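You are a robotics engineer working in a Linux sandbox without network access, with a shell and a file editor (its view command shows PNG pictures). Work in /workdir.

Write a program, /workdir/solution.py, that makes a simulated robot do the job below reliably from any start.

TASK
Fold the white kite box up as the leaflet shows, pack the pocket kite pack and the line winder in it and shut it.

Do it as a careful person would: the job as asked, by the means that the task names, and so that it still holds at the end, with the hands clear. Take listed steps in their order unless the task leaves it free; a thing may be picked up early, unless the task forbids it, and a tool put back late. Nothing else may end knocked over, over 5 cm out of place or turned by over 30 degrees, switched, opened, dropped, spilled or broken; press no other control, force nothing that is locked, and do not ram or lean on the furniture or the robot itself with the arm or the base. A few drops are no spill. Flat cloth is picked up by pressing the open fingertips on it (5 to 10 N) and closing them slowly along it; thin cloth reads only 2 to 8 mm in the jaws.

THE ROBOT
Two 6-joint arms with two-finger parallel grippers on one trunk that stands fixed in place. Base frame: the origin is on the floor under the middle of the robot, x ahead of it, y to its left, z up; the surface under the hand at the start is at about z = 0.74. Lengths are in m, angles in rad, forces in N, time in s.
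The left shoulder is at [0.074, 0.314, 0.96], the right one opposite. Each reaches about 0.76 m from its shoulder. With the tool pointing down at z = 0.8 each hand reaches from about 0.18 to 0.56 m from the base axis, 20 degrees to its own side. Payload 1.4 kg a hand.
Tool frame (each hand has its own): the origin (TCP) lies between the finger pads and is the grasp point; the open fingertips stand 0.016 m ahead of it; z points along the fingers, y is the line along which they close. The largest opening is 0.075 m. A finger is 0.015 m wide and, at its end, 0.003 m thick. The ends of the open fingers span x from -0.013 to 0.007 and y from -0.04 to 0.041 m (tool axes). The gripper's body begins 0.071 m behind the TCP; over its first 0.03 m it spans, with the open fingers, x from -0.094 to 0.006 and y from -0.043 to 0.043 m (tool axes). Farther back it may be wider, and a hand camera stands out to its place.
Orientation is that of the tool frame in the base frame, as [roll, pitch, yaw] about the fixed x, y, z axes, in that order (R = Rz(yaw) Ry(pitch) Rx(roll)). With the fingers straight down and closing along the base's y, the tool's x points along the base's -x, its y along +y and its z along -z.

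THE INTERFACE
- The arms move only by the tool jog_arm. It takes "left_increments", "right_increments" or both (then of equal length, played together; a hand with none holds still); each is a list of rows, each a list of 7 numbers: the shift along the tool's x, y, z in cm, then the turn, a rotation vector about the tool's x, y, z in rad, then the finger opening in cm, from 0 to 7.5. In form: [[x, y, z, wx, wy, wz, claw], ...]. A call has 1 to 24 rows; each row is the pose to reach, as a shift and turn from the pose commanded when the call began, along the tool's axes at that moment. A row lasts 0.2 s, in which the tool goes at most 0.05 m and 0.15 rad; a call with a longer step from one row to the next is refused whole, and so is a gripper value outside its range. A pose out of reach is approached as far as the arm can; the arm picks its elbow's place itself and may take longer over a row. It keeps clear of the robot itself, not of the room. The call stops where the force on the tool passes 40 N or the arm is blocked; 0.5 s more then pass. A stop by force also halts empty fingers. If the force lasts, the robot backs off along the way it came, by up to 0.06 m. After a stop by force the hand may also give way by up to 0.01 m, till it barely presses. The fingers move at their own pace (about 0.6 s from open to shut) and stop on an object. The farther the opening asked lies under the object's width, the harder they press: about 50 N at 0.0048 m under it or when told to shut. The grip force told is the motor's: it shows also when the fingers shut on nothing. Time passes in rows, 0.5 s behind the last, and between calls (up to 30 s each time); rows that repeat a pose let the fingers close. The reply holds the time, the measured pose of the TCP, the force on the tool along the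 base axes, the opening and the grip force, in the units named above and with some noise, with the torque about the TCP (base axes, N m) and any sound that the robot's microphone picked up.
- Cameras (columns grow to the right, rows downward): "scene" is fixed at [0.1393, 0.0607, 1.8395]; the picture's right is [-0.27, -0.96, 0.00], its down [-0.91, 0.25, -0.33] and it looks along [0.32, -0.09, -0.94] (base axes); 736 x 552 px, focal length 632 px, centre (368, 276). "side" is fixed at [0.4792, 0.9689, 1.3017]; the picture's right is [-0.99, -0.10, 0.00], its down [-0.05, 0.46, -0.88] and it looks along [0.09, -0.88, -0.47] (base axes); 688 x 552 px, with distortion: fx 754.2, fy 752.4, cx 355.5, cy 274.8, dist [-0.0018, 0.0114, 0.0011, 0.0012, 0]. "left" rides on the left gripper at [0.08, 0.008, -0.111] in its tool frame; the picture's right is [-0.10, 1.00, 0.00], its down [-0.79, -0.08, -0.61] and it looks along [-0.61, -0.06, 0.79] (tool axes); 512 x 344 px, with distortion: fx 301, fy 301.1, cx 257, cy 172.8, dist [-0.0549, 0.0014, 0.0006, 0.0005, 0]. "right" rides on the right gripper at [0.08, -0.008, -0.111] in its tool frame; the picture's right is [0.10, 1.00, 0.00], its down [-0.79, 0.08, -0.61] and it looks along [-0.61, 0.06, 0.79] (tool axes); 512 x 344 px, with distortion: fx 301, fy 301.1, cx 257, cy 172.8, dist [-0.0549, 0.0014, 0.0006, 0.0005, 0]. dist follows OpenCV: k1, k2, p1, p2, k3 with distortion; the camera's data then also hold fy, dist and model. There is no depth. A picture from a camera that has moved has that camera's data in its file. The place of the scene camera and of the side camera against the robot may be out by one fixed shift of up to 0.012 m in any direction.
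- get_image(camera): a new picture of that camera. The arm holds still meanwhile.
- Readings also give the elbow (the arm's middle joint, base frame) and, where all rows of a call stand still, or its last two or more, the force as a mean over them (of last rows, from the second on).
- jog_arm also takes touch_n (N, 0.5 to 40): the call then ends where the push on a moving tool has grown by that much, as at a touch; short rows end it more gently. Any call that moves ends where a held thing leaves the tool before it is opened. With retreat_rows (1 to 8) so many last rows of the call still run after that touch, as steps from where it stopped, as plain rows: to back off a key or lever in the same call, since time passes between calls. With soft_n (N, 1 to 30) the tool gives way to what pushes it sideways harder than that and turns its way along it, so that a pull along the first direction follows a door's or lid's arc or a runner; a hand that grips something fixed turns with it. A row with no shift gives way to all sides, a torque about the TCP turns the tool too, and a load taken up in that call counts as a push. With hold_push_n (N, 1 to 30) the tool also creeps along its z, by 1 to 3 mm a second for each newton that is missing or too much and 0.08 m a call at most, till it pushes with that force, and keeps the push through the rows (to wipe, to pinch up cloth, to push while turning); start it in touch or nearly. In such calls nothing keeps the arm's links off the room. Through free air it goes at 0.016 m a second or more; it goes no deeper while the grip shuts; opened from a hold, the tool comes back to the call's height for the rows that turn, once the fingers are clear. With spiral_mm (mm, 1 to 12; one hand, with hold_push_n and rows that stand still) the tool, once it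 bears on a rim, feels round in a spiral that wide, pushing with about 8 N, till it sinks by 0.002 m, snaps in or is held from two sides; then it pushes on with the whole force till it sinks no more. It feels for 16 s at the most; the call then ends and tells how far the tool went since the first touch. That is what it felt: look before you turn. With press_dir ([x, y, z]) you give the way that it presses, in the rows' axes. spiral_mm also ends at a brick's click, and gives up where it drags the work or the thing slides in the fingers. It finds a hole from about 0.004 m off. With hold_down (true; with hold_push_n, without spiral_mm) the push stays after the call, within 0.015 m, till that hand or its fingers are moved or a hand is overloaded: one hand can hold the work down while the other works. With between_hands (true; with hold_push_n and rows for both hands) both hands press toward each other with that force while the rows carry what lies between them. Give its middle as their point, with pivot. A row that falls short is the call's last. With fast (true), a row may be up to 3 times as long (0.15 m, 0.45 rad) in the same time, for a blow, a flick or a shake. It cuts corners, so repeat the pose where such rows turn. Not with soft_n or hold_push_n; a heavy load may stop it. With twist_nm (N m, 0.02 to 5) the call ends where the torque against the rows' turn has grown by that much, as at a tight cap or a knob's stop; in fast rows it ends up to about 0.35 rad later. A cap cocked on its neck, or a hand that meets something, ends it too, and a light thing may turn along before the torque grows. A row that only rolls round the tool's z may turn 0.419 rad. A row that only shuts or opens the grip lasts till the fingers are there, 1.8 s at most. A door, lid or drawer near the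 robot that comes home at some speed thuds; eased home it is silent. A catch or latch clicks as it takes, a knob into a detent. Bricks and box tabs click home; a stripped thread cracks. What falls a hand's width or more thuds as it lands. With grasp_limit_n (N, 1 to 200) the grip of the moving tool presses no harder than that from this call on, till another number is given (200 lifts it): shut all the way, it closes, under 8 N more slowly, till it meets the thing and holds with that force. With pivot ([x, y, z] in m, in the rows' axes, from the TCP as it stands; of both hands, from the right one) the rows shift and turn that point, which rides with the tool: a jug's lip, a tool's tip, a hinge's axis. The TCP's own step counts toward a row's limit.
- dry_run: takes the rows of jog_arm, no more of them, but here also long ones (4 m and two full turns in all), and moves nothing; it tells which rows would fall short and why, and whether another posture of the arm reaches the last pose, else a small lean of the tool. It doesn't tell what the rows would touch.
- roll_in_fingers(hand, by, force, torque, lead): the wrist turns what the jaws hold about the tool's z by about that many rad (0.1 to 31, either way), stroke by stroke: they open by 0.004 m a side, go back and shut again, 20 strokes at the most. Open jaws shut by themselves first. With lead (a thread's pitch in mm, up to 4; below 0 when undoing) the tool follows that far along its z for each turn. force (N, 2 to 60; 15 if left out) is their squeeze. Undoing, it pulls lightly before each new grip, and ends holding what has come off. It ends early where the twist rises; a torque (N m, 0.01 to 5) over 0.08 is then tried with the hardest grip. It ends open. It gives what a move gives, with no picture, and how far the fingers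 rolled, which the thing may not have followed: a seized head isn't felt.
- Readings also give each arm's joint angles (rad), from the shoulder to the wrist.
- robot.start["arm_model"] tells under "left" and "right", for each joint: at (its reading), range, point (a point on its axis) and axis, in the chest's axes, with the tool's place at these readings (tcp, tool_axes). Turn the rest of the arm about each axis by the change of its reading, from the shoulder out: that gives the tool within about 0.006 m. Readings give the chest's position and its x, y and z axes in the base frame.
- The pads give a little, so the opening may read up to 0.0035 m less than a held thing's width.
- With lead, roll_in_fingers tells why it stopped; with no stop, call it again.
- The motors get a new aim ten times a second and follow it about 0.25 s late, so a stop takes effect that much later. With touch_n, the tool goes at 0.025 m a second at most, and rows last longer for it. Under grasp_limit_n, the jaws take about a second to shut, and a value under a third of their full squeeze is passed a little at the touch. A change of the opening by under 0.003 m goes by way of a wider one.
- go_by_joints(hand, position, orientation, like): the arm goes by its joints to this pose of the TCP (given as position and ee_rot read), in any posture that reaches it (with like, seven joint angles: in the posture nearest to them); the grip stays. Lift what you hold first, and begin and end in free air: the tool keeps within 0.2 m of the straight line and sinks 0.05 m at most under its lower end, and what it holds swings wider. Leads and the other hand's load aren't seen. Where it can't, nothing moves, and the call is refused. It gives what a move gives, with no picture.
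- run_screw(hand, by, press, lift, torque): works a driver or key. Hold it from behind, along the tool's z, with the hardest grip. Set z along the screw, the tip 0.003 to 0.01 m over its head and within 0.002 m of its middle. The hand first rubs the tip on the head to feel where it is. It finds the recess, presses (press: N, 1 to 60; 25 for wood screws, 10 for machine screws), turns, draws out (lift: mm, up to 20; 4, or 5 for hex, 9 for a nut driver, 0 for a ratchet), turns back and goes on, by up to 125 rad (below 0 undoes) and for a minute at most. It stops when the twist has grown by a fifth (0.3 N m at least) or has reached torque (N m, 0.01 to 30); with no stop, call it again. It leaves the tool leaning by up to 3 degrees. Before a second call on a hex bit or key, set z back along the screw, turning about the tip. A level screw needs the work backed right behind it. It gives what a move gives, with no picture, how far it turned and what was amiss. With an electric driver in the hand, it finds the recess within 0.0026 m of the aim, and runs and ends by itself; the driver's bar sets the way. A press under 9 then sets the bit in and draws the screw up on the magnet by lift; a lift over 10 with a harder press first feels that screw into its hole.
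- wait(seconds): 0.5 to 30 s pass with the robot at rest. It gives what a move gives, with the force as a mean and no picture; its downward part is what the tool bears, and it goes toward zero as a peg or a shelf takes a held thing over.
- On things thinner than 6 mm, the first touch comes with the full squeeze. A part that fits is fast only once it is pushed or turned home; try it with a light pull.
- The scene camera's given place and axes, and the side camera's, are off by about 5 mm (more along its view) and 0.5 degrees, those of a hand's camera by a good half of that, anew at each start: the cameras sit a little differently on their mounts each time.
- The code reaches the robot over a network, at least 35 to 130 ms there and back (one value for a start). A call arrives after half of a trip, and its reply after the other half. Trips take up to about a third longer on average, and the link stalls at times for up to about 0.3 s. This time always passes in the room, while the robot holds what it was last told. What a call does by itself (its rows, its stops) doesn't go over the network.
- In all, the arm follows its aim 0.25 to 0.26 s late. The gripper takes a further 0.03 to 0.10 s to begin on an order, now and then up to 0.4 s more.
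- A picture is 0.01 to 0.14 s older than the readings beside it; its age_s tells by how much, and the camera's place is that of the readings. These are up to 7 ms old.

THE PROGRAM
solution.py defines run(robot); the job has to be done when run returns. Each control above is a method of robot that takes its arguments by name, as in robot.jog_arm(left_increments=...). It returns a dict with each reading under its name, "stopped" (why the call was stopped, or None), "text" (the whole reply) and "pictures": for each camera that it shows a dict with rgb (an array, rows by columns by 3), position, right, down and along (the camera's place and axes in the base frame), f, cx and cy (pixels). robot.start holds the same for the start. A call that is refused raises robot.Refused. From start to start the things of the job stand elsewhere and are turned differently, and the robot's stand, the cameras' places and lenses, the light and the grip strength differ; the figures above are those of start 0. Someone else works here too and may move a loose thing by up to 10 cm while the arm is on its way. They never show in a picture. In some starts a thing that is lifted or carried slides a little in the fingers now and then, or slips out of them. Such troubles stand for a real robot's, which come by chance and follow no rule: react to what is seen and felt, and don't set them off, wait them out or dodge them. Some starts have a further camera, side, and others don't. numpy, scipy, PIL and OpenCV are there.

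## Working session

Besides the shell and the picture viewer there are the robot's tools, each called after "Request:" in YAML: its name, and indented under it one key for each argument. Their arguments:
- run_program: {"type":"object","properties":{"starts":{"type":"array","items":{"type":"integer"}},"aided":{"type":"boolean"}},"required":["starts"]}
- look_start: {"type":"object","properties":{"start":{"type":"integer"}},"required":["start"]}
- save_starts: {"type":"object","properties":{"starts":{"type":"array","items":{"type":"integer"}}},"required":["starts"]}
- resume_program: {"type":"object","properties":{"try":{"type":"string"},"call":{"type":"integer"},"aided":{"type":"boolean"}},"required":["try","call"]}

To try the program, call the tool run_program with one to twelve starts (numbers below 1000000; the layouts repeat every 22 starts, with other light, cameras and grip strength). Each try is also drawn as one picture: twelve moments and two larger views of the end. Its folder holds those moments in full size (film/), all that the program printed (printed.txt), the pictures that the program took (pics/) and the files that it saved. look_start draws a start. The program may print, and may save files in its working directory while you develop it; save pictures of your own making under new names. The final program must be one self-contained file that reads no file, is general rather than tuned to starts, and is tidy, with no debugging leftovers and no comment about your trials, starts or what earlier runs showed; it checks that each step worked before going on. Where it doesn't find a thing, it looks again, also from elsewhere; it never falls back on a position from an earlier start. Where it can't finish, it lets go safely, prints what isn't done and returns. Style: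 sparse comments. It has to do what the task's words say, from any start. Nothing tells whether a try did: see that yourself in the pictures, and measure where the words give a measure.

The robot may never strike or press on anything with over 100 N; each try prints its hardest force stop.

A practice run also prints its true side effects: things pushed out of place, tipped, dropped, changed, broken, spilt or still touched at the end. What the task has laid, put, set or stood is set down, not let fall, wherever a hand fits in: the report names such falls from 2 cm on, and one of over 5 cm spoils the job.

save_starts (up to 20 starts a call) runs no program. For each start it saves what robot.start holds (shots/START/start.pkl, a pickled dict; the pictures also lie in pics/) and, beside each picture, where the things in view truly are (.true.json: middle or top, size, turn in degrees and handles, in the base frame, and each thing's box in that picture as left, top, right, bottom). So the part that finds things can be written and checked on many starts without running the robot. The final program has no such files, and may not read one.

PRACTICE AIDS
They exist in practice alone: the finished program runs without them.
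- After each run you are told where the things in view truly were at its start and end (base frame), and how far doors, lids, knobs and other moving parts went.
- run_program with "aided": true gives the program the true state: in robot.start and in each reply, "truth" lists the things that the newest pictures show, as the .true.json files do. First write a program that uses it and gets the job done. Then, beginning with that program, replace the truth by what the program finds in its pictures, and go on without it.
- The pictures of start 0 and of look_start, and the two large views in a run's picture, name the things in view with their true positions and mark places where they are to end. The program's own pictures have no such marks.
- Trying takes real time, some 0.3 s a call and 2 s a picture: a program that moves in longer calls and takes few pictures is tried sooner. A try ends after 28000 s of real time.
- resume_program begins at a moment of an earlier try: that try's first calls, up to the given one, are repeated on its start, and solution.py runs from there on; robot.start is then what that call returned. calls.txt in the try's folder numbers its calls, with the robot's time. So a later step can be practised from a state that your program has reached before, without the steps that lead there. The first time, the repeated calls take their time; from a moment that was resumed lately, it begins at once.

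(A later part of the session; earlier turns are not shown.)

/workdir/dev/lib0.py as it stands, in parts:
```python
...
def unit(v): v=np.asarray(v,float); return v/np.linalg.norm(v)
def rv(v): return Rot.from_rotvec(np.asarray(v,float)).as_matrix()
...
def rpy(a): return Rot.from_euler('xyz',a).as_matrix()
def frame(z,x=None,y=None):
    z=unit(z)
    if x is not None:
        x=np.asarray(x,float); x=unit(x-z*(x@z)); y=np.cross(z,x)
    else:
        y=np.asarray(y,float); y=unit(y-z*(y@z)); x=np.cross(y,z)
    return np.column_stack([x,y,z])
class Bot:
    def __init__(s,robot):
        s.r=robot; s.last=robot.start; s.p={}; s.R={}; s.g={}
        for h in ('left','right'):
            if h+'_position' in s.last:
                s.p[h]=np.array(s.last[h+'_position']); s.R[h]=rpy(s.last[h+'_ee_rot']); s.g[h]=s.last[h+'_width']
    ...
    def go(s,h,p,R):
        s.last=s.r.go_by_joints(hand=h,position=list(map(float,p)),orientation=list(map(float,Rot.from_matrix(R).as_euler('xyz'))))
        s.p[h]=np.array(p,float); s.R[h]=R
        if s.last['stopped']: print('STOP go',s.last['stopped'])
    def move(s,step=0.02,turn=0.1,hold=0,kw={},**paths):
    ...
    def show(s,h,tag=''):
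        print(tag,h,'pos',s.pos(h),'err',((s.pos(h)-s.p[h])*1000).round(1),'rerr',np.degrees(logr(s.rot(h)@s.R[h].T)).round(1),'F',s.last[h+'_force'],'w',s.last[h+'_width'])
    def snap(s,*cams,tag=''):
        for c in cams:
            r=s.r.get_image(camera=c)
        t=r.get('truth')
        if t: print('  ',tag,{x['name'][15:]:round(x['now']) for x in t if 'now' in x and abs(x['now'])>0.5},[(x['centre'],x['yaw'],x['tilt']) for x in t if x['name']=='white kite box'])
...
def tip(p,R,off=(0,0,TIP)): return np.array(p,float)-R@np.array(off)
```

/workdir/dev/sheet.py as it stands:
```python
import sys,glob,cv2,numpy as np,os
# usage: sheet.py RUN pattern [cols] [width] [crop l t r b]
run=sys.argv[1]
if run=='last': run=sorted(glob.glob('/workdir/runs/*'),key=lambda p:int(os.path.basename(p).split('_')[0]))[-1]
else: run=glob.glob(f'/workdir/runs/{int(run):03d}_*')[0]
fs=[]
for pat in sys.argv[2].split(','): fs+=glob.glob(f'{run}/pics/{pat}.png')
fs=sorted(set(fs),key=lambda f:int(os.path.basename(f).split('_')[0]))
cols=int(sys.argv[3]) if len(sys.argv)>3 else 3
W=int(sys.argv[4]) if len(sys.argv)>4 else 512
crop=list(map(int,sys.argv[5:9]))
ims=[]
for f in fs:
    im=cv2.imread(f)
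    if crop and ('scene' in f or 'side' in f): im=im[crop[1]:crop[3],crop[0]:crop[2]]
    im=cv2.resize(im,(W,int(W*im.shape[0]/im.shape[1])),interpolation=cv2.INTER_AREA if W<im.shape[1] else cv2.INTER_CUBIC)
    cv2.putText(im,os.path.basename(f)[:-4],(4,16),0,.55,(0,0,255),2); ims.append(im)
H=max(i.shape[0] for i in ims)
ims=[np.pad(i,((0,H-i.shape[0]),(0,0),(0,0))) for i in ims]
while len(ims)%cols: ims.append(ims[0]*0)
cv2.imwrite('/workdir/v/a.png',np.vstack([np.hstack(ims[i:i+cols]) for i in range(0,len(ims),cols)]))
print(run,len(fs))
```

Request:
run_program:
  starts: [11]
  aided: true

```text
start 11: the program ran to its end; ended at 67 s after 36 calls; force stops 0; side effects: gift box is still touched; picture: runs/008_start11/film.png
truly, at the start (base frame, m): white kite box middle [0.427, 0.127, 0.741], turned -88.0 degrees; pocket kite pack middle [0.482, 0.465, 0.749], turned -140.0 degrees; white kite box inside top [0.431, 0.127, 0.743], turned -88.0 degrees; line winder middle [0.51, -0.203, 0.748], turned 90.0 degrees; white kite box left inner wall middle [0.419, 0.315, 0.741], turned to 0.0 degrees (shut 90.0, open 0.0); white kite box left wall top middle [0.421, 0.282, 0.741], turned to 0.0 degrees (shut 90.0, open 0.0); white kite box left front ear middle [0.338, 0.238, 0.741], turned to -0.0 degrees (shut 90.0, open 0.0); white kite box left outer wall middle [0.422, 0.25, 0.741], turned to -0.0 degrees (shut 90.0, open 0.0); white kite box right inner wall middle [0.435, -0.061, 0.741], turned to 0.0 degrees (shut 90.0, open 0.0)
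truly, at the end (base frame, m): white kite box middle [0.429, 0.128, 0.741], turned -87.0 degrees; pocket kite pack middle [0.482, 0.465, 0.749], turned -140.0 degrees; white kite box inside top [0.433, 0.128, 0.743], turned -87.0 degrees; line winder middle [0.51, -0.203, 0.748], turned 90.0 degrees; white kite box left inner wall middle [0.421, 0.316, 0.742], turned to 0.0 degrees (shut 90.0, open 0.0); white kite box right outer wall middle [0.435, 0.005, 0.741], turned to 0.0 degrees (shut 90.0, open 0.0); white kite box left wall top middle [0.422, 0.284, 0.742], turned to -0.1 degrees (shut 90.0, open 0.0); white kite box front wall middle [0.344, 0.124, 0.742], turned to 0.0 degrees (shut 90.0, open 0.0); white kite box right wall top middle [0.436, -0.028, 0.742], turned to -0.0 degrees (shut 90.0, open 0.0); white kite box back wall middle [0.516, 0.132, 0.741], turned to 0.0 degrees (shut 90.0, open 0.0); white kite box right front ear middle [0.35, 0.01, 0.742], turned to 0.0 degrees (shut 90.0, open 0.0); white kite box right back ear middle [0.519, 0.017, 0.742], turned to 0.0 degrees (shut 90.0, open 0.0); white kite box left outer wall middle [0.424, 0.251, 0.742], turned to 0.0 degrees (shut 90.0, open 0.0); white kite box right inner wall middle [0.438, -0.06, 0.742], turned to -0.0 degrees (shut 90.0, open 0.0); white kite box left back ear middle [0.509, 0.247, 0.742], turned to 0.0 degrees (shut 90.0, open 0.0); white kite box left front ear middle [0.34, 0.239, 0.742], turned to -0.0 degrees (shut 90.0, open 0.0)
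truly, parts that move: white kite box left inner wall turns from 90 (shut) to 0 (open) degrees: 0 at the start, 0 to 5 on the way, 0 at the end; white kite box left wall top turns from 90 (shut) to 0 (open) degrees: 0 at the start, -0.1 to 5.2 on the way, -0.1 at the end; white kite box left front ear turns from 90 (shut) to 0 (open) degrees: -0 at the start, -0 to -0 on the way, -0 at the end; white kite box left outer wall turns from 90 (shut) to 0 (open) degrees: -0 at the start, -0 to 3.9 on the way, 0 at the end; white kite box right inner wall turns from 90 (shut) to 0 (open) degrees: 0 at the start, 0 to 0 on the way, -0 at the end; white kite box right outer wall turns from 90 (shut) to 0 (open) degrees: -0 at the start, -0 to -0 on the way, 0 at the end; white kite box front wall turns from 90 (shut) to 0 (open) degrees: 0 at the start, 0 to 0 on the way, 0 at the end; white kite box right front ear turns from 90 (shut) to 0 (open) degrees: -0 at the start, -0 to -0 on the way, 0 at the end
8 left pos [0.4258 0.3055 0.7585] err [ 4.2 23.5  5.4] rerr [ 3.9 -0.4  0. ] F [2.5, 4.8, 3.3] w 0.075
   pushed {} [([0.428, 0.127, 0.741], -88.0, 0)]
8 left pos [0.4243 0.3044 0.7737] err [ 2.7 22.4 -7.4] rerr [ 4.  -0.6 -0.2] F [0.6, 5.3, -2.2] w 0.075
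   lifted {'left inner wall': 3, 'left wall top': 3, 'left outer wall': 4} [([0.428, 0.127, 0.741], -88.0, 0)]
18 left pos [0.4257 0.3166 0.7611] err [ 4.5 23.3  4.6] rerr [ 4.  -0.7  0.2] F [3.0, 6.5, 3.7] w 0.0604
   pushed {'left inner wall': 1, 'left wall top': 1} [([0.428, 0.127, 0.741], -88.0, 0)]
18 left pos [0.4245 0.3151 0.7757] err [ 3.3 21.8 -8.8] rerr [ 4.1 -0.8  0.1] F [1.5, 5.7, -1.5] w 0.0605
   lifted {'left inner wall': 3, 'left wall top': 4, 'left outer wall': 4} [([0.428, 0.127, 0.741], -87.0, 0)]
5 left pos [0.4252 0.3476 0.7528] err [ 4.9 29.3  4.9] rerr [ 4.9 -0.7  1.1] F [2.5, 8.8, 5.0] w 0.0
   pushed {'left inner wall': 1, 'left wall top': 1} [([0.429, 0.128, 0.741], -87.0, 0)]
5 left pos [0.4241 0.3462 0.7684] err [ 3.8 27.9 -7.5] rerr [ 5.3 -0.8  0.9] F [1.0, 6.2, -1.8] w 0.0
   lifted {'left inner wall': 4, 'left wall top': 4, 'left outer wall': 4} [([0.429, 0.128, 0.741], -88.0, 0)]
-10 left pos [0.4221 0.3425 0.7602] err [ 1.6 28.4 12.4] rerr [ 5.6 -0.8  0.8] F [-2.8, 8.3, 2.9] w 0.0
   pushed {} [([0.429, 0.128, 0.741], -87.0, 0)]
-10 left pos [0.4217 0.3405 0.777 ] err [ 1.2 26.4  1.2] rerr [ 5.7 -0.2  0.5] F [0.6, 6.6, -1.3] w 0.0
   lifted {'left inner wall': 5, 'left wall top': 5, 'left outer wall': 2} [([0.429, 0.128, 0.741], -87.0, 0)]
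20 left pos [0.4269 0.3464 0.7515] err [ 6.7 24.   4.5] rerr [ 2.6 -1.5  1.1] F [2.3, 9.8, 3.5] w 0.0
   pushed {} [([0.429, 0.128, 0.741], -87.0, 0)]
20 left pos [0.4183 0.3255 0.7684] err [-1.9  3.1 -6.6] rerr [ 0.5  0.6 -0. ] F [2.7, 1.8, -1.0] w 0.0
   lifted {} [([0.429, 0.128, 0.741], -87.0, 0)]
```

```bash
cd /workdir; python3 dev/sheet.py last '0[1-9]*_left,00[1-9]_left' 4 400
```

```text
/workdir/runs/008_start11 10
```

View /workdir/v/a.png

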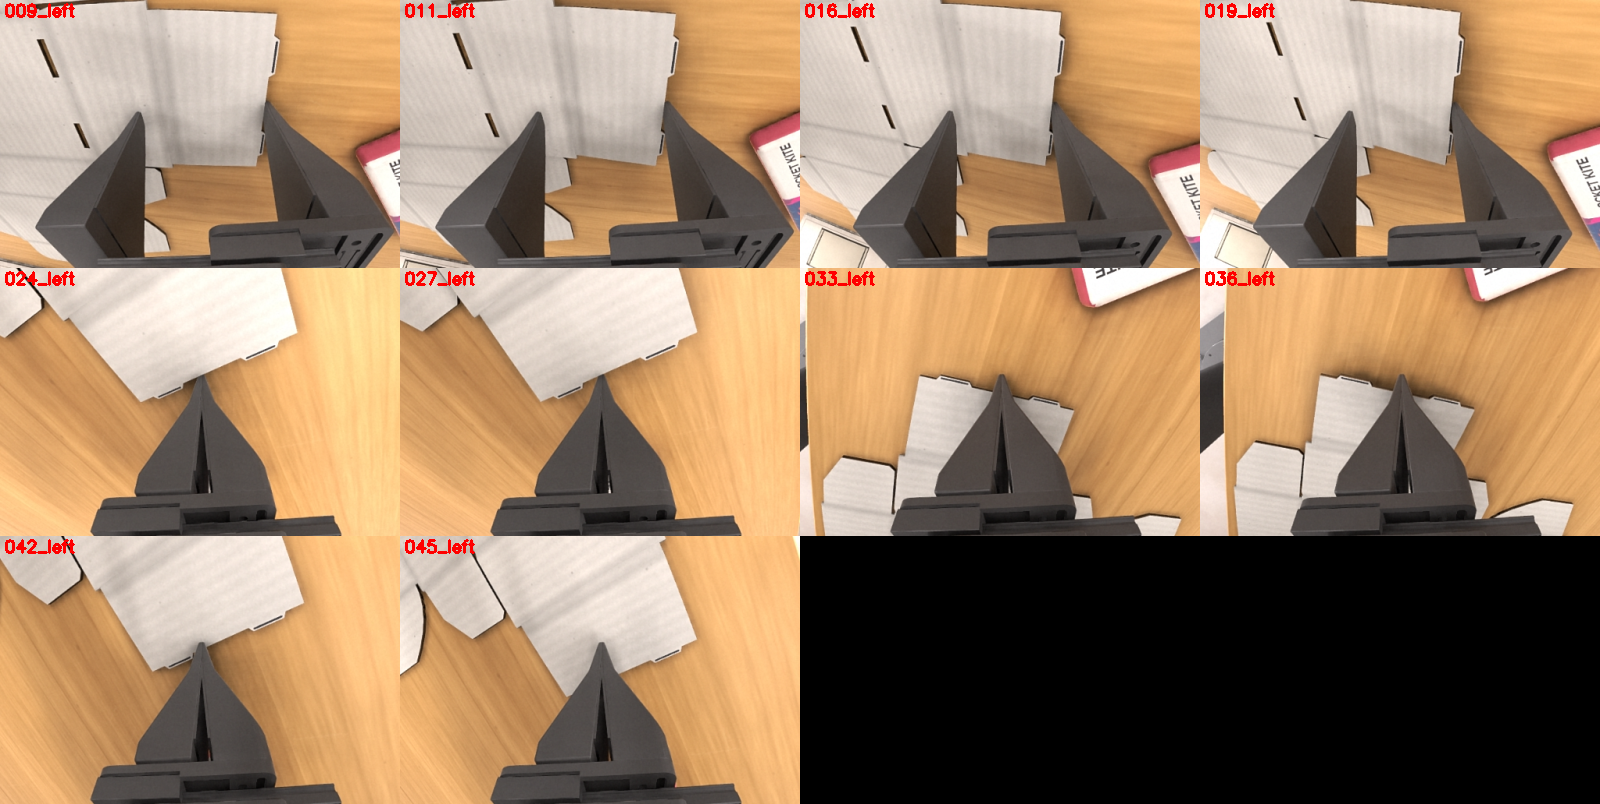

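```bash
cd /workdir
cat > dev/e1.py <<'EOF'
def run(robot):
    b=Bot(robot)
    C=np.array([0.427,0.127,0.74]); B=rv([0,0,np.radians(-88)])
    W=lambda u,v,z: C+B@np.array([u,v,z])/1000
    RR=frame([0.2,0.45,-1],x=[-1,-1,0])
    b.go('right',tip(W(70,25,60),RR),RR)
    b.move(right=[(tip(W(70,25,10),RR),None,0)]);b.move(right=[(tip(W(70,25,-35),RR),)],hold=1,step=0.005)
    RL=frame([0.05,0,-1],x=[0,1,0])
    T=lambda v,z:(tip(W(-50,v,z),RL),RL,0)
    b.go('left',T(-128,50)[0],RL)
    b.move(left=[T(-128,10)])
    b.move(left=[T(-128,-9),T(-90,-8),T(-90,20),T(-85,35),T(-75,42)],step=0.004); b.show('left')
    b.snap('side',tag='lifted')
    for v,z in ((-75,35),(-60,35),(-40,35),(-20,25)):
        b.move(left=[T(v,z)],step=0.005,hold=1); b.show('left',v)
        b.snap('side',tag='pushed')
        b.move(left=[T(-110,30)],step=0.01,hold=3)
        b.snap('side',tag='released')
    b.move(left=[T(-20,25),T(-15,-5)],step=0.005,hold=1); b.show('left',v)
    b.snap('side',tag='pushed')
    b.move(left=[T(-15,25),T(-110,30)],step=0.01,hold=3)
    b.snap('side',tag='released')
    robot.wait(seconds=20)
    b.snap('side',tag='later')
EOF
cat dev/lib0.py dev/e1.py > solution.py
```

```text
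(no output)
```

Request:
run_program:
  starts: [11]
  aided: true

```text
start 11: the program ran to its end; ended at 73 s after 31 calls; force stops 0; side effects: gift box is still touched; picture: runs/009_start11/film.png
truly, at the start (base frame, m): white kite box middle [0.427, 0.127, 0.741], turned -88.0 degrees; pocket kite pack middle [0.482, 0.465, 0.749], turned -140.0 degrees; white kite box inside top [0.431, 0.127, 0.743], turned -88.0 degrees; line winder middle [0.51, -0.203, 0.748], turned 90.0 degrees; white kite box left inner wall middle [0.419, 0.315, 0.741], turned to 0.0 degrees (shut 90.0, open 0.0); white kite box left wall top middle [0.421, 0.282, 0.741], turned to 0.0 degrees (shut 90.0, open 0.0); white kite box left front ear middle [0.338, 0.238, 0.741], turned to -0.0 degrees (shut 90.0, open 0.0); white kite box left outer wall middle [0.422, 0.25, 0.741], turned to -0.0 degrees (shut 90.0, open 0.0); white kite box right inner wall middle [0.435, -0.061, 0.741], turned to 0.0 degrees (shut 90.0, open 0.0)
truly, at the end (base frame, m): white kite box middle [0.43, 0.13, 0.741], turned -87.0 degrees; pocket kite pack middle [0.482, 0.465, 0.749], turned -140.0 degrees; white kite box inside top [0.434, 0.13, 0.743], turned -87.0 degrees; line winder middle [0.51, -0.203, 0.748], turned 90.0 degrees; white kite box right outer wall middle [0.436, 0.007, 0.742], turned to 0.0 degrees (shut 90.0, open 0.0); white kite box right back ear middle [0.52, 0.019, 0.742], turned to 0.0 degrees (shut 90.0, open 0.0); white kite box front wall middle [0.345, 0.126, 0.742], turned to 0.1 degrees (shut 90.0, open 0.0); white kite box left front ear middle [0.34, 0.241, 0.742], turned to -0.0 degrees (shut 90.0, open 0.0); white kite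 box right wall top middle [0.438, -0.026, 0.742], turned to -0.0 degrees (shut 90.0, open 0.0); white kite box back wall middle [0.516, 0.134, 0.741], turned to 0.0 degrees (shut 90.0, open 0.0); white kite box right inner wall middle [0.439, -0.058, 0.742], turned to -0.0 degrees (shut 90.0, open 0.0); white kite box right front ear middle [0.351, 0.011, 0.742], turned to 0.0 degrees (shut 90.0, open 0.0); white kite box left outer wall middle [0.424, 0.253, 0.742], turned to 0.0 degrees (shut 90.0, open 0.0); white kite box right lid wing middle [0.606, 0.035, 0.741], turned to 0.0 degrees (shut 90.0, open 0.0); white kite box left wall top middle [0.423, 0.286, 0.742], turned to -0.0 degrees (shut 90.0, open 0.0); white kite box lid middle [0.601, 0.138, 0.742], turned to -0.0 degrees (shut 90.0, open 0.0)
truly, parts that move: white kite box left inner wall turns from 90 (shut) to 0 (open) degrees: 0 at the start, 0 to 0 on the way, -0 at the end; white kite box left wall top turns from 90 (shut) to 0 (open) degrees: 0 at the start, 0 to 0 on the way, -0 at the end; white kite box left front ear turns from 90 (shut) to 0 (open) degrees: -0 at the start, -0 to -0 on the way, -0 at the end; white kite box left outer wall turns from 90 (shut) to 0 (open) degrees: -0 at the start, -0 to -0 on the way, 0 at the end; white kite box right inner wall turns from 90 (shut) to 0 (open) degrees: 0 at the start, 0 to 0 on the way, -0 at the end; white kite box right outer wall turns from 90 (shut) to 0 (open) degrees: -0 at the start, -0 to -0 on the way, 0 at the end; white kite box right back ear turns from 90 (shut) to 0 (open) degrees: 0 at the start, 0 to 0 on the way, 0 at the end; white kite box right wall top turns from 90 (shut) to 0 (open) degrees: 0 at the start, 0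 to 0 on the way, -0 at the end
 left pos [0.3456 0.1732 0.7944] err [-3.9 -1.2 -3.6] rerr [-0.3  0.5  0.3] F [-2.3, 1.4, -2.4] w 0.0
   lifted {} [([0.429, 0.128, 0.741], -87.0, 0)]
-75 left pos [0.3479 0.1717 0.7937] err [-1.6 -2.7  2.7] rerr [-0.6 -0.   0.3] F [-2.4, 0.4, 1.4] w 0.0
   pushed {} [([0.429, 0.128, 0.741], -87.0, 0)]
   released {} [([0.429, 0.128, 0.741], -87.0, 0)]
-60 left pos [0.3623 0.173  0.7923] err [-2.2 -1.9  1.3] rerr [-0.4 -0.3  0.2] F [-3.4, 0.7, 0.0] w 0.0
   pushed {} [([0.429, 0.129, 0.741], -87.0, 0)]
   released {} [([0.429, 0.129, 0.741], -87.0, 0)]
-40 left pos [0.3833 0.1738 0.7923] err [-1.2 -1.8  1.3] rerr [-0.4 -0.3  0.1] F [-3.5, 1.4, 1.6] w 0.0
   pushed {} [([0.429, 0.129, 0.741], -87.0, 0)]
   released {} [([0.429, 0.129, 0.741], -87.0, 0)]
-20 left pos [0.404  0.1755 0.783 ] err [-0.5 -0.8  2. ] rerr [-0.3 -0.3  0.1] F [-3.2, 1.2, 0.0] w 0.0
   pushed {} [([0.429, 0.129, 0.741], -87.0, 0)]
   released {} [([0.429, 0.129, 0.741], -87.0, 0)]
-20 left pos [0.4052 0.1765 0.7607] err [-4.3  0.1  9.7] rerr [0.1 0.4 0.2] F [-6.4, 1.7, 5.3] w 0.0
   pushed {} [([0.43, 0.129, 0.741], -87.0, 0)]
   released {} [([0.43, 0.129, 0.741], -87.0, 0)]
   later {} [([0.43, 0.13, 0.741], -87.0, 0)]
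```

```bash
cd /workdir; python3 dev/sheet.py last '0[1-9]*_side,00[1-9]_side' 4 400 100 150 600 500
```

```text
/workdir/runs/009_start11 12
```

View /workdir/v/a.png

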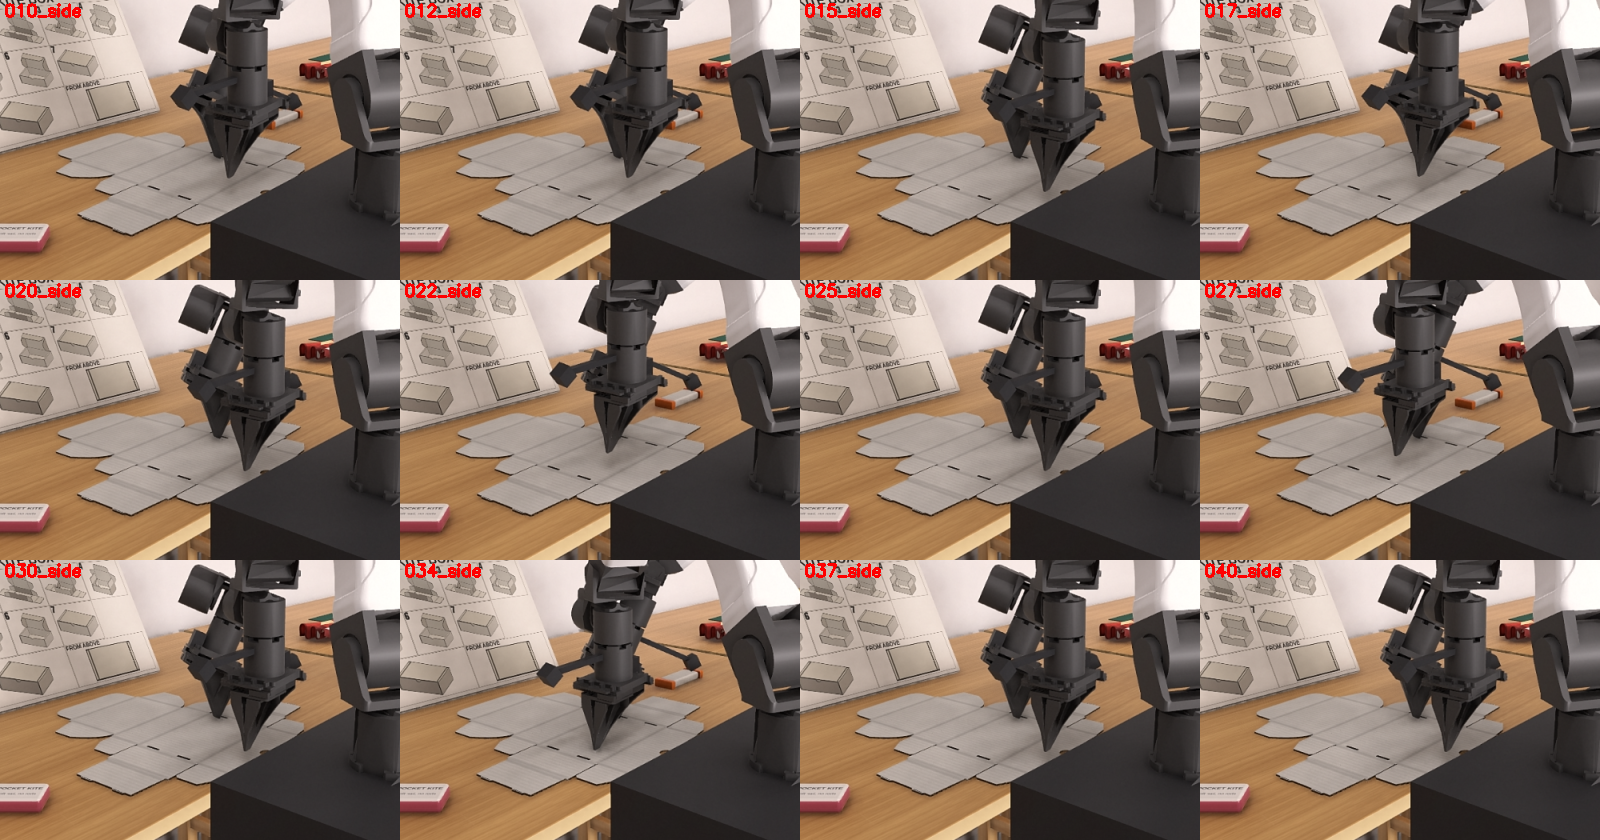

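```bash
cd /workdir; cat > dev/mosaic.py <<'EOF'
import pickle,cv2,numpy as np,json
S=4.
def rect(s,H=None):
    d=pickle.load(open(f'shots/{s}/start.pkl','rb')); p=d['pictures']['scene']
    t=json.load(open(f'shots/{s}/pics/000_scene.true.json'))['things'][0]
    c=np.array(t['centre']);y=np.radians(t['yaw'])
    u,v=np.meshgrid(np.arange(-240,240,1/S)/1000,np.arange(300,-140,-1/S)/1000)
    P=np.stack([c[0]+u*np.cos(y)-v*np.sin(y),c[1]+u*np.sin(y)+v*np.cos(y),0*u+.743],-1)-p['position']
    z=P@p['along']
    return cv2.remap(p['rgb'][:,:,::-1],(P@p['right']/z*p['f']+p['cx']).astype('f4'),(P@p['down']/z*p['f']+p['cy']).astype('f4'),cv2.INTER_CUBIC)
def feat(im):
    f=im.astype('f4'); g=f[...,0]/ (f[...,2]+1)
    return cv2.GaussianBlur(np.clip((g-.45)/.35,0,1),(0,0),3)
ref=rect(11); fr=feat(ref); mask=cv2.dilate((fr>.5).astype('u1'),np.ones((40,40),'u1'))
acc=[];Hs=[]
for s in [11,0,3,7,19,16,14,17,13,6,9,21,20,12,2,4]:
    im=rect(s); H=np.eye(3,dtype='f4')
    try:
        a=cv2.resize(fr,None,fx=.25,fy=.25,interpolation=cv2.INTER_AREA);b=cv2.resize(feat(im),None,fx=.25,fy=.25,interpolation=cv2.INTER_AREA)
        ok=(cv2.resize(im,None,fx=.25,fy=.25).max(2)>110).astype('u1'); ok=cv2.erode(ok,np.ones((9,9),'u1'))
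        m=cv2.resize(mask,None,fx=.25,fy=.25)&ok
        for k in (9,1): cc,H=cv2.findTransformECC(a,b,H,cv2.MOTION_HOMOGRAPHY,(3,100,1e-6),m,k)
    except cv2.error: continue
    D=np.diag([4,4,1.]); H=D@H@np.linalg.inv(D)
    print(s,round(cc,3))
    if cc>.9:
        w=cv2.warpPerspective(im,H,im.shape[1::-1],flags=cv2.WARP_INVERSE_MAP|cv2.INTER_CUBIC).astype('f4')
        w*=180/np.median(w[1100:1300,800:1100],(0,1)); acc.append(w.clip(0,255).astype('u1')); Hs.append(H/H[2,2])
M=np.median(acc,0).astype('u1'); H=np.mean(Hs,0)
M=cv2.warpPerspective(M,H,M.shape[1::-1]); cv2.imwrite('v/mosaic.png',M)
G=M[:,880:].copy(); G=np.clip((G.astype('f4')-60)*1.7,0,255).astype('u1')
for u in range(0,240,10): cv2.line(G,(80+u*4,0),(80+u*4,1760),(255,0,0) if u%50==0 else (255,200,150),1); 
for v in range(-130,300,10): cv2.line(G,(0,(300-v)*4),(1040,(300-v)*4),(255,0,0) if v%50==0 else (255,200,150),1)
for v in range(-100,300,50): cv2.putText(G,str(v),(2,(300-v)*4-3),0,.6,(0,0,255),2)
for u in range(0,240,50): cv2.putText(G,str(u),(80+u*4,20),0,.6,(0,0,255),2)
cv2.imwrite('v/a.png',G)
f=M.astype('f4'); g=(f[...,0]/(f[...,2]+1)>0.75).astype('u1')
c=max(cv2.findContours(g,cv2.RETR_EXTERNAL,cv2.CHAIN_APPROX_NONE)[0],key=len)
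c=cv2.approxPolyDP(c,2.5,True)[:,0]
print([(x/4-240,300-y/4) for x,y in c.tolist()])
EOF
python3 dev/mosaic.py
```

```text
11 1.0
0 0.741
3 0.818
7 0.846
19 0.94
16 0.936
14 0.896
17 0.821
13 0.749
6 0.813
9 0.812
21 0.262
20 0.691
12 0.975
2 0.954
4 0.81
[(68.25, 270.25), (63.75, 271.25), (62.5, 272.5), (27.75, 271.75), (-50.25, 272.25), (-56.75, 271.0), (-67.0, 262.75), (-70.0, 256.5), (-71.25, 248.0), (-71.5, 225.75), (-70.75, 222.5), (-75.5, 219.0), (-76.75, 213.5), (-85.0, 209.5), (-111.0, 200.25), (-113.0, 200.25), (-125.0, 195.0), (-125.5, 160.5), (-124.5, 157.5), (-112.25, 138.0), (-100.5, 124.75), (-93.5, 119.0), (-82.5, 113.25), (-79.75, 113.5), (-79.0, 112.25), (-86.75, 108.25), (-107.0, 107.0), (-113.25, 105.25), (-134.25, 93.0), (-135.25, 90.75), (-135.75, 66.75), (-135.25, 59.0), (-132.25, 55.0), (-133.0, 53.5), (-143.75, 53.0), (-148.0, 49.0), (-201.25, 46.5), (-208.75, 44.75), (-208.5, 37.0), (-211.0, 33.25), (-211.5, 28.75), (-210.0, 26.75), (-211.0, 22.0), (-210.0, 21.25), (-210.75, 19.25), (-210.0, 18.5), (-211.25, 15.75), (-208.75, 12.5), (-208.25, 7.0), (-209.0, 4.0), (-208.5, -22.5), (-211.0, -25.5), (-210.0, -29.75), (-211.25, -32.25), (-211.5, -36.0), (-209.75, -40.5), (-210.75, -44.0), (-208.75, -46.0), (-208.5, -53.75), (-207.0, -55.75), (-181.5, -57.5), (-171.75, -57.0), (-170.75, -57.75), (-168.25, -57.25), (-156.5, -58.5), (-149.5, -58.0), (-147.25, -58.5), (-144.0, -62.75), (-133.25, -62.75), (-132.25, -64.25), (-135.0, -69.75), (-134.5, -101.5), (-133.25, -103.0), (-108.75, -116.25), (-86.25, -117.25), (-80.25, -119.5), (-7.0, -119.5), (-3.0, -118.5), (-3.25, -115.25), (0.75, -110.5), (8.25, -108.5), (14.25, -110.75), (17.0, -113.75), (18.25, -118.25), (20.25, -119.25), (62.25, -119.0), (63.75, -119.75), (64.25, -119.0), (71.5, -118.75), (73.75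, -119.5), (91.75, -119.25), (96.5, -118.5), (100.0, -116.75), (123.75, -115.25), (148.5, -101.25), (148.5, -69.0), (145.0, -61.75), (158.25, -61.25), (161.5, -57.25), (167.75, -57.75), (180.0, -56.25), (194.75, -56.25), (206.5, -54.5), (213.5, -55.0), (215.75, -54.25), (217.5, -55.0), (220.75, -54.25), (222.25, -51.75), (222.25, -46.25), (225.25, -40.0), (224.0, -39.5), (224.75, -25.25), (222.5, -22.0), (221.75, 10.0), (222.75, 15.25), (223.75, 16.0), (224.0, 22.25), (225.25, 24.0), (223.5, 23.75), (224.5, 30.25), (223.5, 34.0), (224.5, 34.25), (222.0, 39.75), (222.5, 44.75), (220.25, 47.0), (168.75, 50.0), (164.5, 49.5), (160.25, 50.25), (156.25, 54.25), (144.5, 54.5), (149.0, 63.0), (148.25, 66.0), (148.25, 76.75), (149.25, 78.75), (148.25, 79.0), (148.75, 87.5), (147.75, 92.75), (146.25, 94.75), (134.75, 101.75), (129.5, 103.75), (128.0, 105.5), (122.0, 107.75), (98.5, 109.0), (94.0, 112.25), (92.25, 111.75), (90.5, 112.75), (93.0, 113.25), (93.0, 114.5), (98.25, 115.25), (101.0, 117.5), (106.0, 119.5), (111.75, 124.0), (122.5, 135.25), (122.5, 136.75), (126.0, 140.0), (133.25, 153.0), (135.25, 154.75), (138.0, 160.75), (137.5, 194.5), (136.0, 196.5), (129.5, 199.25), (95.5, 210.5), (93.0, 212.5), (89.75, 212.0), (88.0, 213.5), (87.5, 217.75), (85.5, 220.25), (82.5, 221.25), (82.0, 224.0), (82.0, 250.25), (80.25, 257.5), (76.25, 264.25)]
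```

View /workdir/v/a.png

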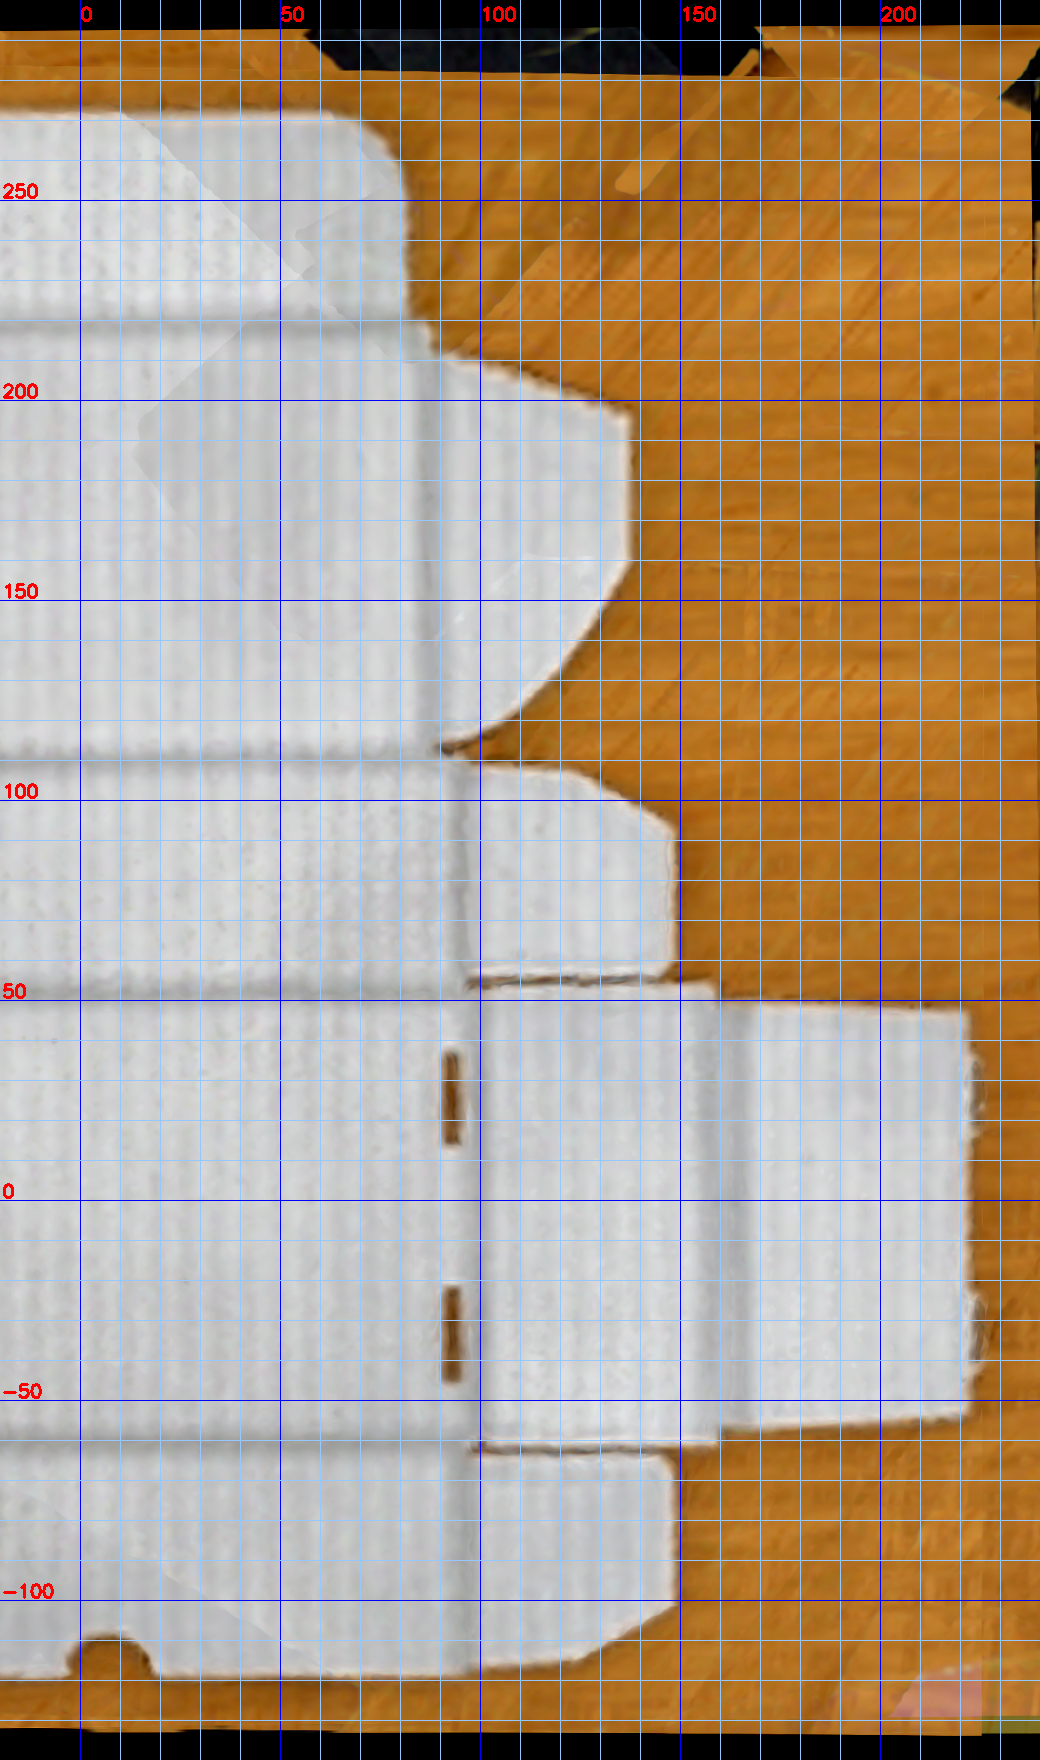

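```bash
cd /workdir; python3 -c "
import pickle,numpy as np
np.set_printoptions(precision=4,suppress=True,linewidth=150)
exec(open('dev/lib0.py').read())
for s in (0,11,5):
  d=pickle.load(open(f'shots/{s}/start.pkl','rb'))
  for h in ('left','right'):
    m=d['arm_model'][h]; q=np.array(m['at']); P=np.array(m['point']); A=np.array(m['axis'])
    # bring to q=0
    R=np.eye(3);t=np.zeros(3);out=[]
    for i in (0,1,3,4,5,6):
        out.append(np.r_[R@P[i]+t,R@A[i]]); Q=rv(-unit(A[i])*q[i]); t=t+R@(P[i]-Q@P[i]); R=R@Q
    if s==0: print(np.array(out))
    print(R@m['tcp']+t,(R@np.array(m['tool_axes']).T).ravel(), d['chest position'])
    p=d['pictures'][h]; Rt=rpy(d[h+'_ee_rot']); print('  cam',Rt.T@(p['position']-d[h+'_position']),Rt.T@p['along'],p['f'],p['cx'],p['cy'],p['rgb'].shape)
"
cat > dev/e1.py <<'EOF'
def run(robot):
    b=Bot(robot)
    rng=np.random.default_rng(1)
    t=[x for x in robot.start['truth'] if x['name']=='white kite box'][0]
    data=[]
    for h,sg in (('left',1),('right',-1)):
        b.go(h,[0.25,0.45*sg,0.93],frame([0,0,-1],x=[-1,0,0]))
    for h,sg in (('left',1),('right',-1)):
        b.move(**{h:[(None,None,0)]},hold=2)
        n=0
        while n<20:
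            p=np.array([rng.uniform(.33,.52),t['centre'][1]+rng.uniform(-.15,.15),rng.uniform(.83,.92)])
            d=np.arctan2(.3*sg-p[1],.06-p[0]); a=d+rng.uniform(-1.7,1.7)
            R=frame([rng.uniform(-.5,.5),rng.uniform(-.5,.5),-1],x=[np.cos(a),np.sin(a),0])
            try: b.go(h,p,R)
            except robot.Refused as e: continue
            n+=1
            r=robot.wait(seconds=0.5)
            im=robot.get_image(camera=h)
            data.append((h,r,im['pictures'][h]))
        b.go(h,[0.25,0.45*sg,0.93],frame([0,0,-1],x=[-1,0,0]))
    pickle.dump((robot.start,data),open('data.pkl','wb'))
EOF
cat dev/lib0.py dev/e1.py > solution.py
```

```text
[[ 0.06    0.3    -0.0409  0.      0.     -1.    ]
 [ 0.0799  0.3     0.      0.      1.      0.    ]
 [ 0.0801  0.3     0.264   0.      1.      0.    ]
 [ 0.02    0.3     0.5089  0.      1.      0.    ]
 [-0.0195  0.3     0.583  -1.      0.      0.0001]
 [ 0.02    0.2647  0.583   0.0001  1.      0.0001]]
[0.064  0.1337 0.583 ] [ 1.      0.0002 -0.0001 -0.0001 -0.0001 -1.     -0.0002  1.     -0.0001] [0.0001, -0.0, 0.9599]
  cam [ 0.0802  0.0074 -0.1125] [-0.6093 -0.0587  0.7908] 301.0 257.0 172.8 (344, 512, 3)
[[ 0.06   -0.3    -0.0409  0.      0.      1.    ]
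 [ 0.08   -0.3     0.     -0.0001  1.0001  0.    ]
 [ 0.0799 -0.3     0.264  -0.0001  1.0001  0.    ]
 [ 0.0199 -0.2999  0.509  -0.0001  1.0001 -0.    ]
 [-0.0197 -0.3     0.5831  1.      0.      0.0001]
 [ 0.0199 -0.2647  0.5831 -0.0001  1.      0.0001]]
[ 0.0639 -0.1337  0.5831] [ 1.      0.0001 -0.0001  0.0001  0.0001  1.      0.0001 -1.      0.0001] [0.0001, -0.0, 0.9599]
  cam [ 0.0811 -0.0068 -0.1106] [-0.6098  0.0589  0.7903] 301.0 257.0 172.8 (344, 512, 3)
[0.0639 0.1337 0.583 ] [ 1.     -0.     -0.0001 -0.     -0.     -1.      0.      1.     -0.    ] [-0.0001, 0.0002, 0.9601]
  cam [ 0.0799  0.0074 -0.1125] [-0.6068 -0.0617  0.7924] 301.0 257.0 172.8 (344, 512, 3)
[ 0.064  -0.1337  0.583 ] [ 1.      0.0001 -0.0001  0.0001  0.      1.      0.     -1.     -0.    ] [-0.0001, 0.0002, 0.9601]
  cam [ 0.0812 -0.0078 -0.1108] [-0.608   0.0575  0.7919] 301.0 257.0 172.8 (344, 512, 3)
[0.0639 0.1337 0.583 ] [ 1.  0. -0.  0. -0. -1. -0.  1. -0.] [-0.0, -0.0003, 0.96]
  cam [ 0.0798  0.0072 -0.1123] [-0.6095 -0.0589  0.7905] 301.0 257.0 172.8 (344, 512, 3)
[ 0.064  -0.1337  0.5829] [ 1.      0.0001 -0.     -0.      0.0001  1.      0.0001 -1.      0.0001] [-0.0, -0.0003, 0.96]
  cam [ 0.081  -0.0078 -0.1109] [-0.608   0.0589  0.7917] 301.0 257.0 172.8 (344, 512, 3)
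```

Request:
run_program:
  starts: [11,17]
  aided: true

```text
start 11: the program ran to its end; ended at 127 s after 203 calls; force stops 0; side effects: none; picture: runs/010_start11/film.png
truly, at the start (base frame, m): white kite box middle [0.427, 0.127, 0.741], turned -88.0 degrees; pocket kite pack middle [0.482, 0.465, 0.749], turned -140.0 degrees; white kite box inside top [0.431, 0.127, 0.743], turned -88.0 degrees; line winder middle [0.51, -0.203, 0.748], turned 90.0 degrees; white kite box left inner wall middle [0.419, 0.315, 0.741], turned to 0.0 degrees (shut 90.0, open 0.0); white kite box left wall top middle [0.421, 0.282, 0.741], turned to 0.0 degrees (shut 90.0, open 0.0); white kite box left front ear middle [0.338, 0.238, 0.741], turned to -0.0 degrees (shut 90.0, open 0.0); white kite box left outer wall middle [0.422, 0.25, 0.741], turned to -0.0 degrees (shut 90.0, open 0.0); white kite box right inner wall middle [0.435, -0.061, 0.741], turned to 0.0 degrees (shut 90.0, open 0.0)
truly, at the end (base frame, m): white kite box middle [0.427, 0.127, 0.741], turned -88.0 degrees; pocket kite pack middle [0.482, 0.465, 0.749], turned -140.0 degrees; white kite box inside top [0.431, 0.127, 0.743], turned -88.0 degrees; line winder middle [0.51, -0.203, 0.748], turned 90.0 degrees; white kite box left inner wall middle [0.419, 0.315, 0.741], turned to 0.0 degrees (shut 90.0, open 0.0); white kite box left front ear middle [0.338, 0.238, 0.741], turned to -0.0 degrees (shut 90.0, open 0.0); white kite box left wall top middle [0.421, 0.282, 0.741], turned to 0.0 degrees (shut 90.0, open 0.0); white kite box left outer wall middle [0.422, 0.25, 0.741], turned to -0.0 degrees (shut 90.0, open 0.0); white kite box left back ear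 middle [0.507, 0.245, 0.741], turned to 0.0 degrees (shut 90.0, open 0.0); white kite box front wall middle [0.342, 0.123, 0.741], turned to 0.0 degrees (shut 90.0, open 0.0); white kite box left lid wing middle [0.594, 0.238, 0.741], turned to 0.0 degrees (shut 90.0, open 0.0); white kite box back wall middle [0.513, 0.13, 0.741], turned to -0.0 degrees (shut 90.0, open 0.0)
truly, parts that move: white kite box left inner wall turns from 90 (shut) to 0 (open) degrees: 0 at the start, 0 to 0 on the way, 0 at the end; white kite box left wall top turns from 90 (shut) to 0 (open) degrees: 0 at the start, 0 to 0 on the way, 0 at the end; white kite box left front ear turns from 90 (shut) to 0 (open) degrees: -0 at the start, -0 to -0 on the way, -0 at the end; white kite box left outer wall turns from 90 (shut) to 0 (open) degrees: -0 at the start, -0 to -0 on the way, -0 at the end; white kite box right inner wall turns from 90 (shut) to 0 (open) degrees: 0 at the start, 0 to 0 on the way, 0 at the end; white kite box left back ear turns from 90 (shut) to 0 (open) degrees: 0 at the start, 0 to 0 on the way, 0 at the end; white kite box front wall turns from 90 (shut) to 0 (open) degrees: 0 at the start, 0 to 0 on the way, 0 at the end; white kite box left lid wing turns from 90 (shut) to 0 (open) degrees: 0 at the start, 0 to 0 on the way, 0 at the end

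start 17: the program ran to its end; ended at 110 s after 180 calls; force stops 0; side effects: none; picture: runs/010_start17/film.png
truly, at the start (base frame, m): white kite box middle [0.438, 0.038, 0.741], turned -101.0 degrees; pocket kite pack middle [0.354, 0.299, 0.749], turned -7.0 degrees; white kite box inside top [0.442, 0.037, 0.743], turned -101.0 degrees; line winder middle [0.361, -0.249, 0.748], turned 6.0 degrees; white kite box left front ear middle [0.377, 0.166, 0.741], turned to -0.0 degrees (shut 90.0, open 0.0); white kite box front wall middle [0.354, 0.054, 0.741], turned to 0.0 degrees (shut 90.0, open 0.0); white kite box right front ear middle [0.333, -0.059, 0.741], turned to -0.0 degrees (shut 90.0, open 0.0); white kite box left outer wall middle [0.461, 0.158, 0.741], turned to -0.0 degrees (shut 90.0, open 0.0); white kite box right wall top middle [0.408, -0.115, 0.741], turned to 0.0 degrees (shut 90.0, open 0.0); white kite box right outer wall middle [0.415, -0.083, 0.741], turned to -0.0 degrees (shut 90.0, open 0.0); white kite box right inner wall middle [0.402, -0.147, 0.741], turned to 0.0 degrees (shut 90.0, open 0.0); white kite box left wall top middle [0.467, 0.191, 0.741], turned to 0.0 degrees (shut 90.0, open 0.0); white kite box left inner wall middle [0.474, 0.222, 0.741], turned to 0.0 degrees (shut 90.0, open 0.0); white kite box left back ear middle [0.543, 0.134, 0.741], turned to 0.0 degrees (shut 90.0, open 0.0); white kite box right back ear middle [0.499, -0.091, 0.741], turned to 0.0 degrees (shut 90.0, open 0.0); white kite box back wall middle [0.523, 0.021, 0.741], turned to -0.0 degrees (shut 90.0, open 0.0)
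truly, at the end (base frame, m): white kite box middle [0.438, 0.038, 0.741], turned -101.0 degrees; pocket kite pack middle [0.354, 0.299, 0.749], turned -7.0 degrees; white kite box inside top [0.442, 0.037, 0.743], turned -101.0 degrees; line winder middle [0.361, -0.249, 0.748], turned 6.0 degrees; white kite box left front ear middle [0.377, 0.166, 0.741], turned to -0.0 degrees (shut 90.0, open 0.0); white kite box left inner wall middle [0.474, 0.222, 0.741], turned to 0.0 degrees (shut 90.0, open 0.0); white kite box right inner wall middle [0.402, -0.147, 0.741], turned to 0.0 degrees (shut 90.0, open 0.0); white kite box left wall top middle [0.467, 0.191, 0.741], turned to 0.0 degrees (shut 90.0, open 0.0); white kite box left outer wall middle [0.461, 0.158, 0.741], turned to -0.0 degrees (shut 90.0, open 0.0); white kite box right wall top middle [0.408, -0.115, 0.741], turned to 0.0 degrees (shut 90.0, open 0.0); white kite box right front ear middle [0.333, -0.059, 0.741], turned to -0.0 degrees (shut 90.0, open 0.0); white kite box right outer wall middle [0.415, -0.083, 0.741], turned to -0.0 degrees (shut 90.0, open 0.0); white kite box front wall middle [0.354, 0.054, 0.741], turned to 0.0 degrees (shut 90.0, open 0.0)
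truly, parts that move: white kite box left front ear turns from 90 (shut) to 0 (open) degrees: -0 at the start, -0 to -0 on the way, -0 at the end; white kite box front wall turns from 90 (shut) to 0 (open) degrees: 0 at the start, 0 to 0 on the way, 0 at the end; white kite box right front ear turns from 90 (shut) to 0 (open) degrees: -0 at the start, -0 to -0 on the way, -0 at the end; white kite box left outer wall turns from 90 (shut) to 0 (open) degrees: -0 at the start, -0 to -0 on the way, -0 at the end; white kite box right wall top turns from 90 (shut) to 0 (open) degrees: 0 at the start, 0 to 0 on the way, 0 at the end; white kite box right outer wall turns from 90 (shut) to 0 (open) degrees: -0 at the start, -0 to -0 on the way, -0 at the end; white kite box right inner wall turns from 90 (shut) to 0 (open) degrees: 0 at the start, 0 to 0 on the way, 0 at the end; white kite box left wall top turns from 90 (shut) to 0 (open) degrees: 0 at the start, 0 to 0 on the way, 0 at the end
```

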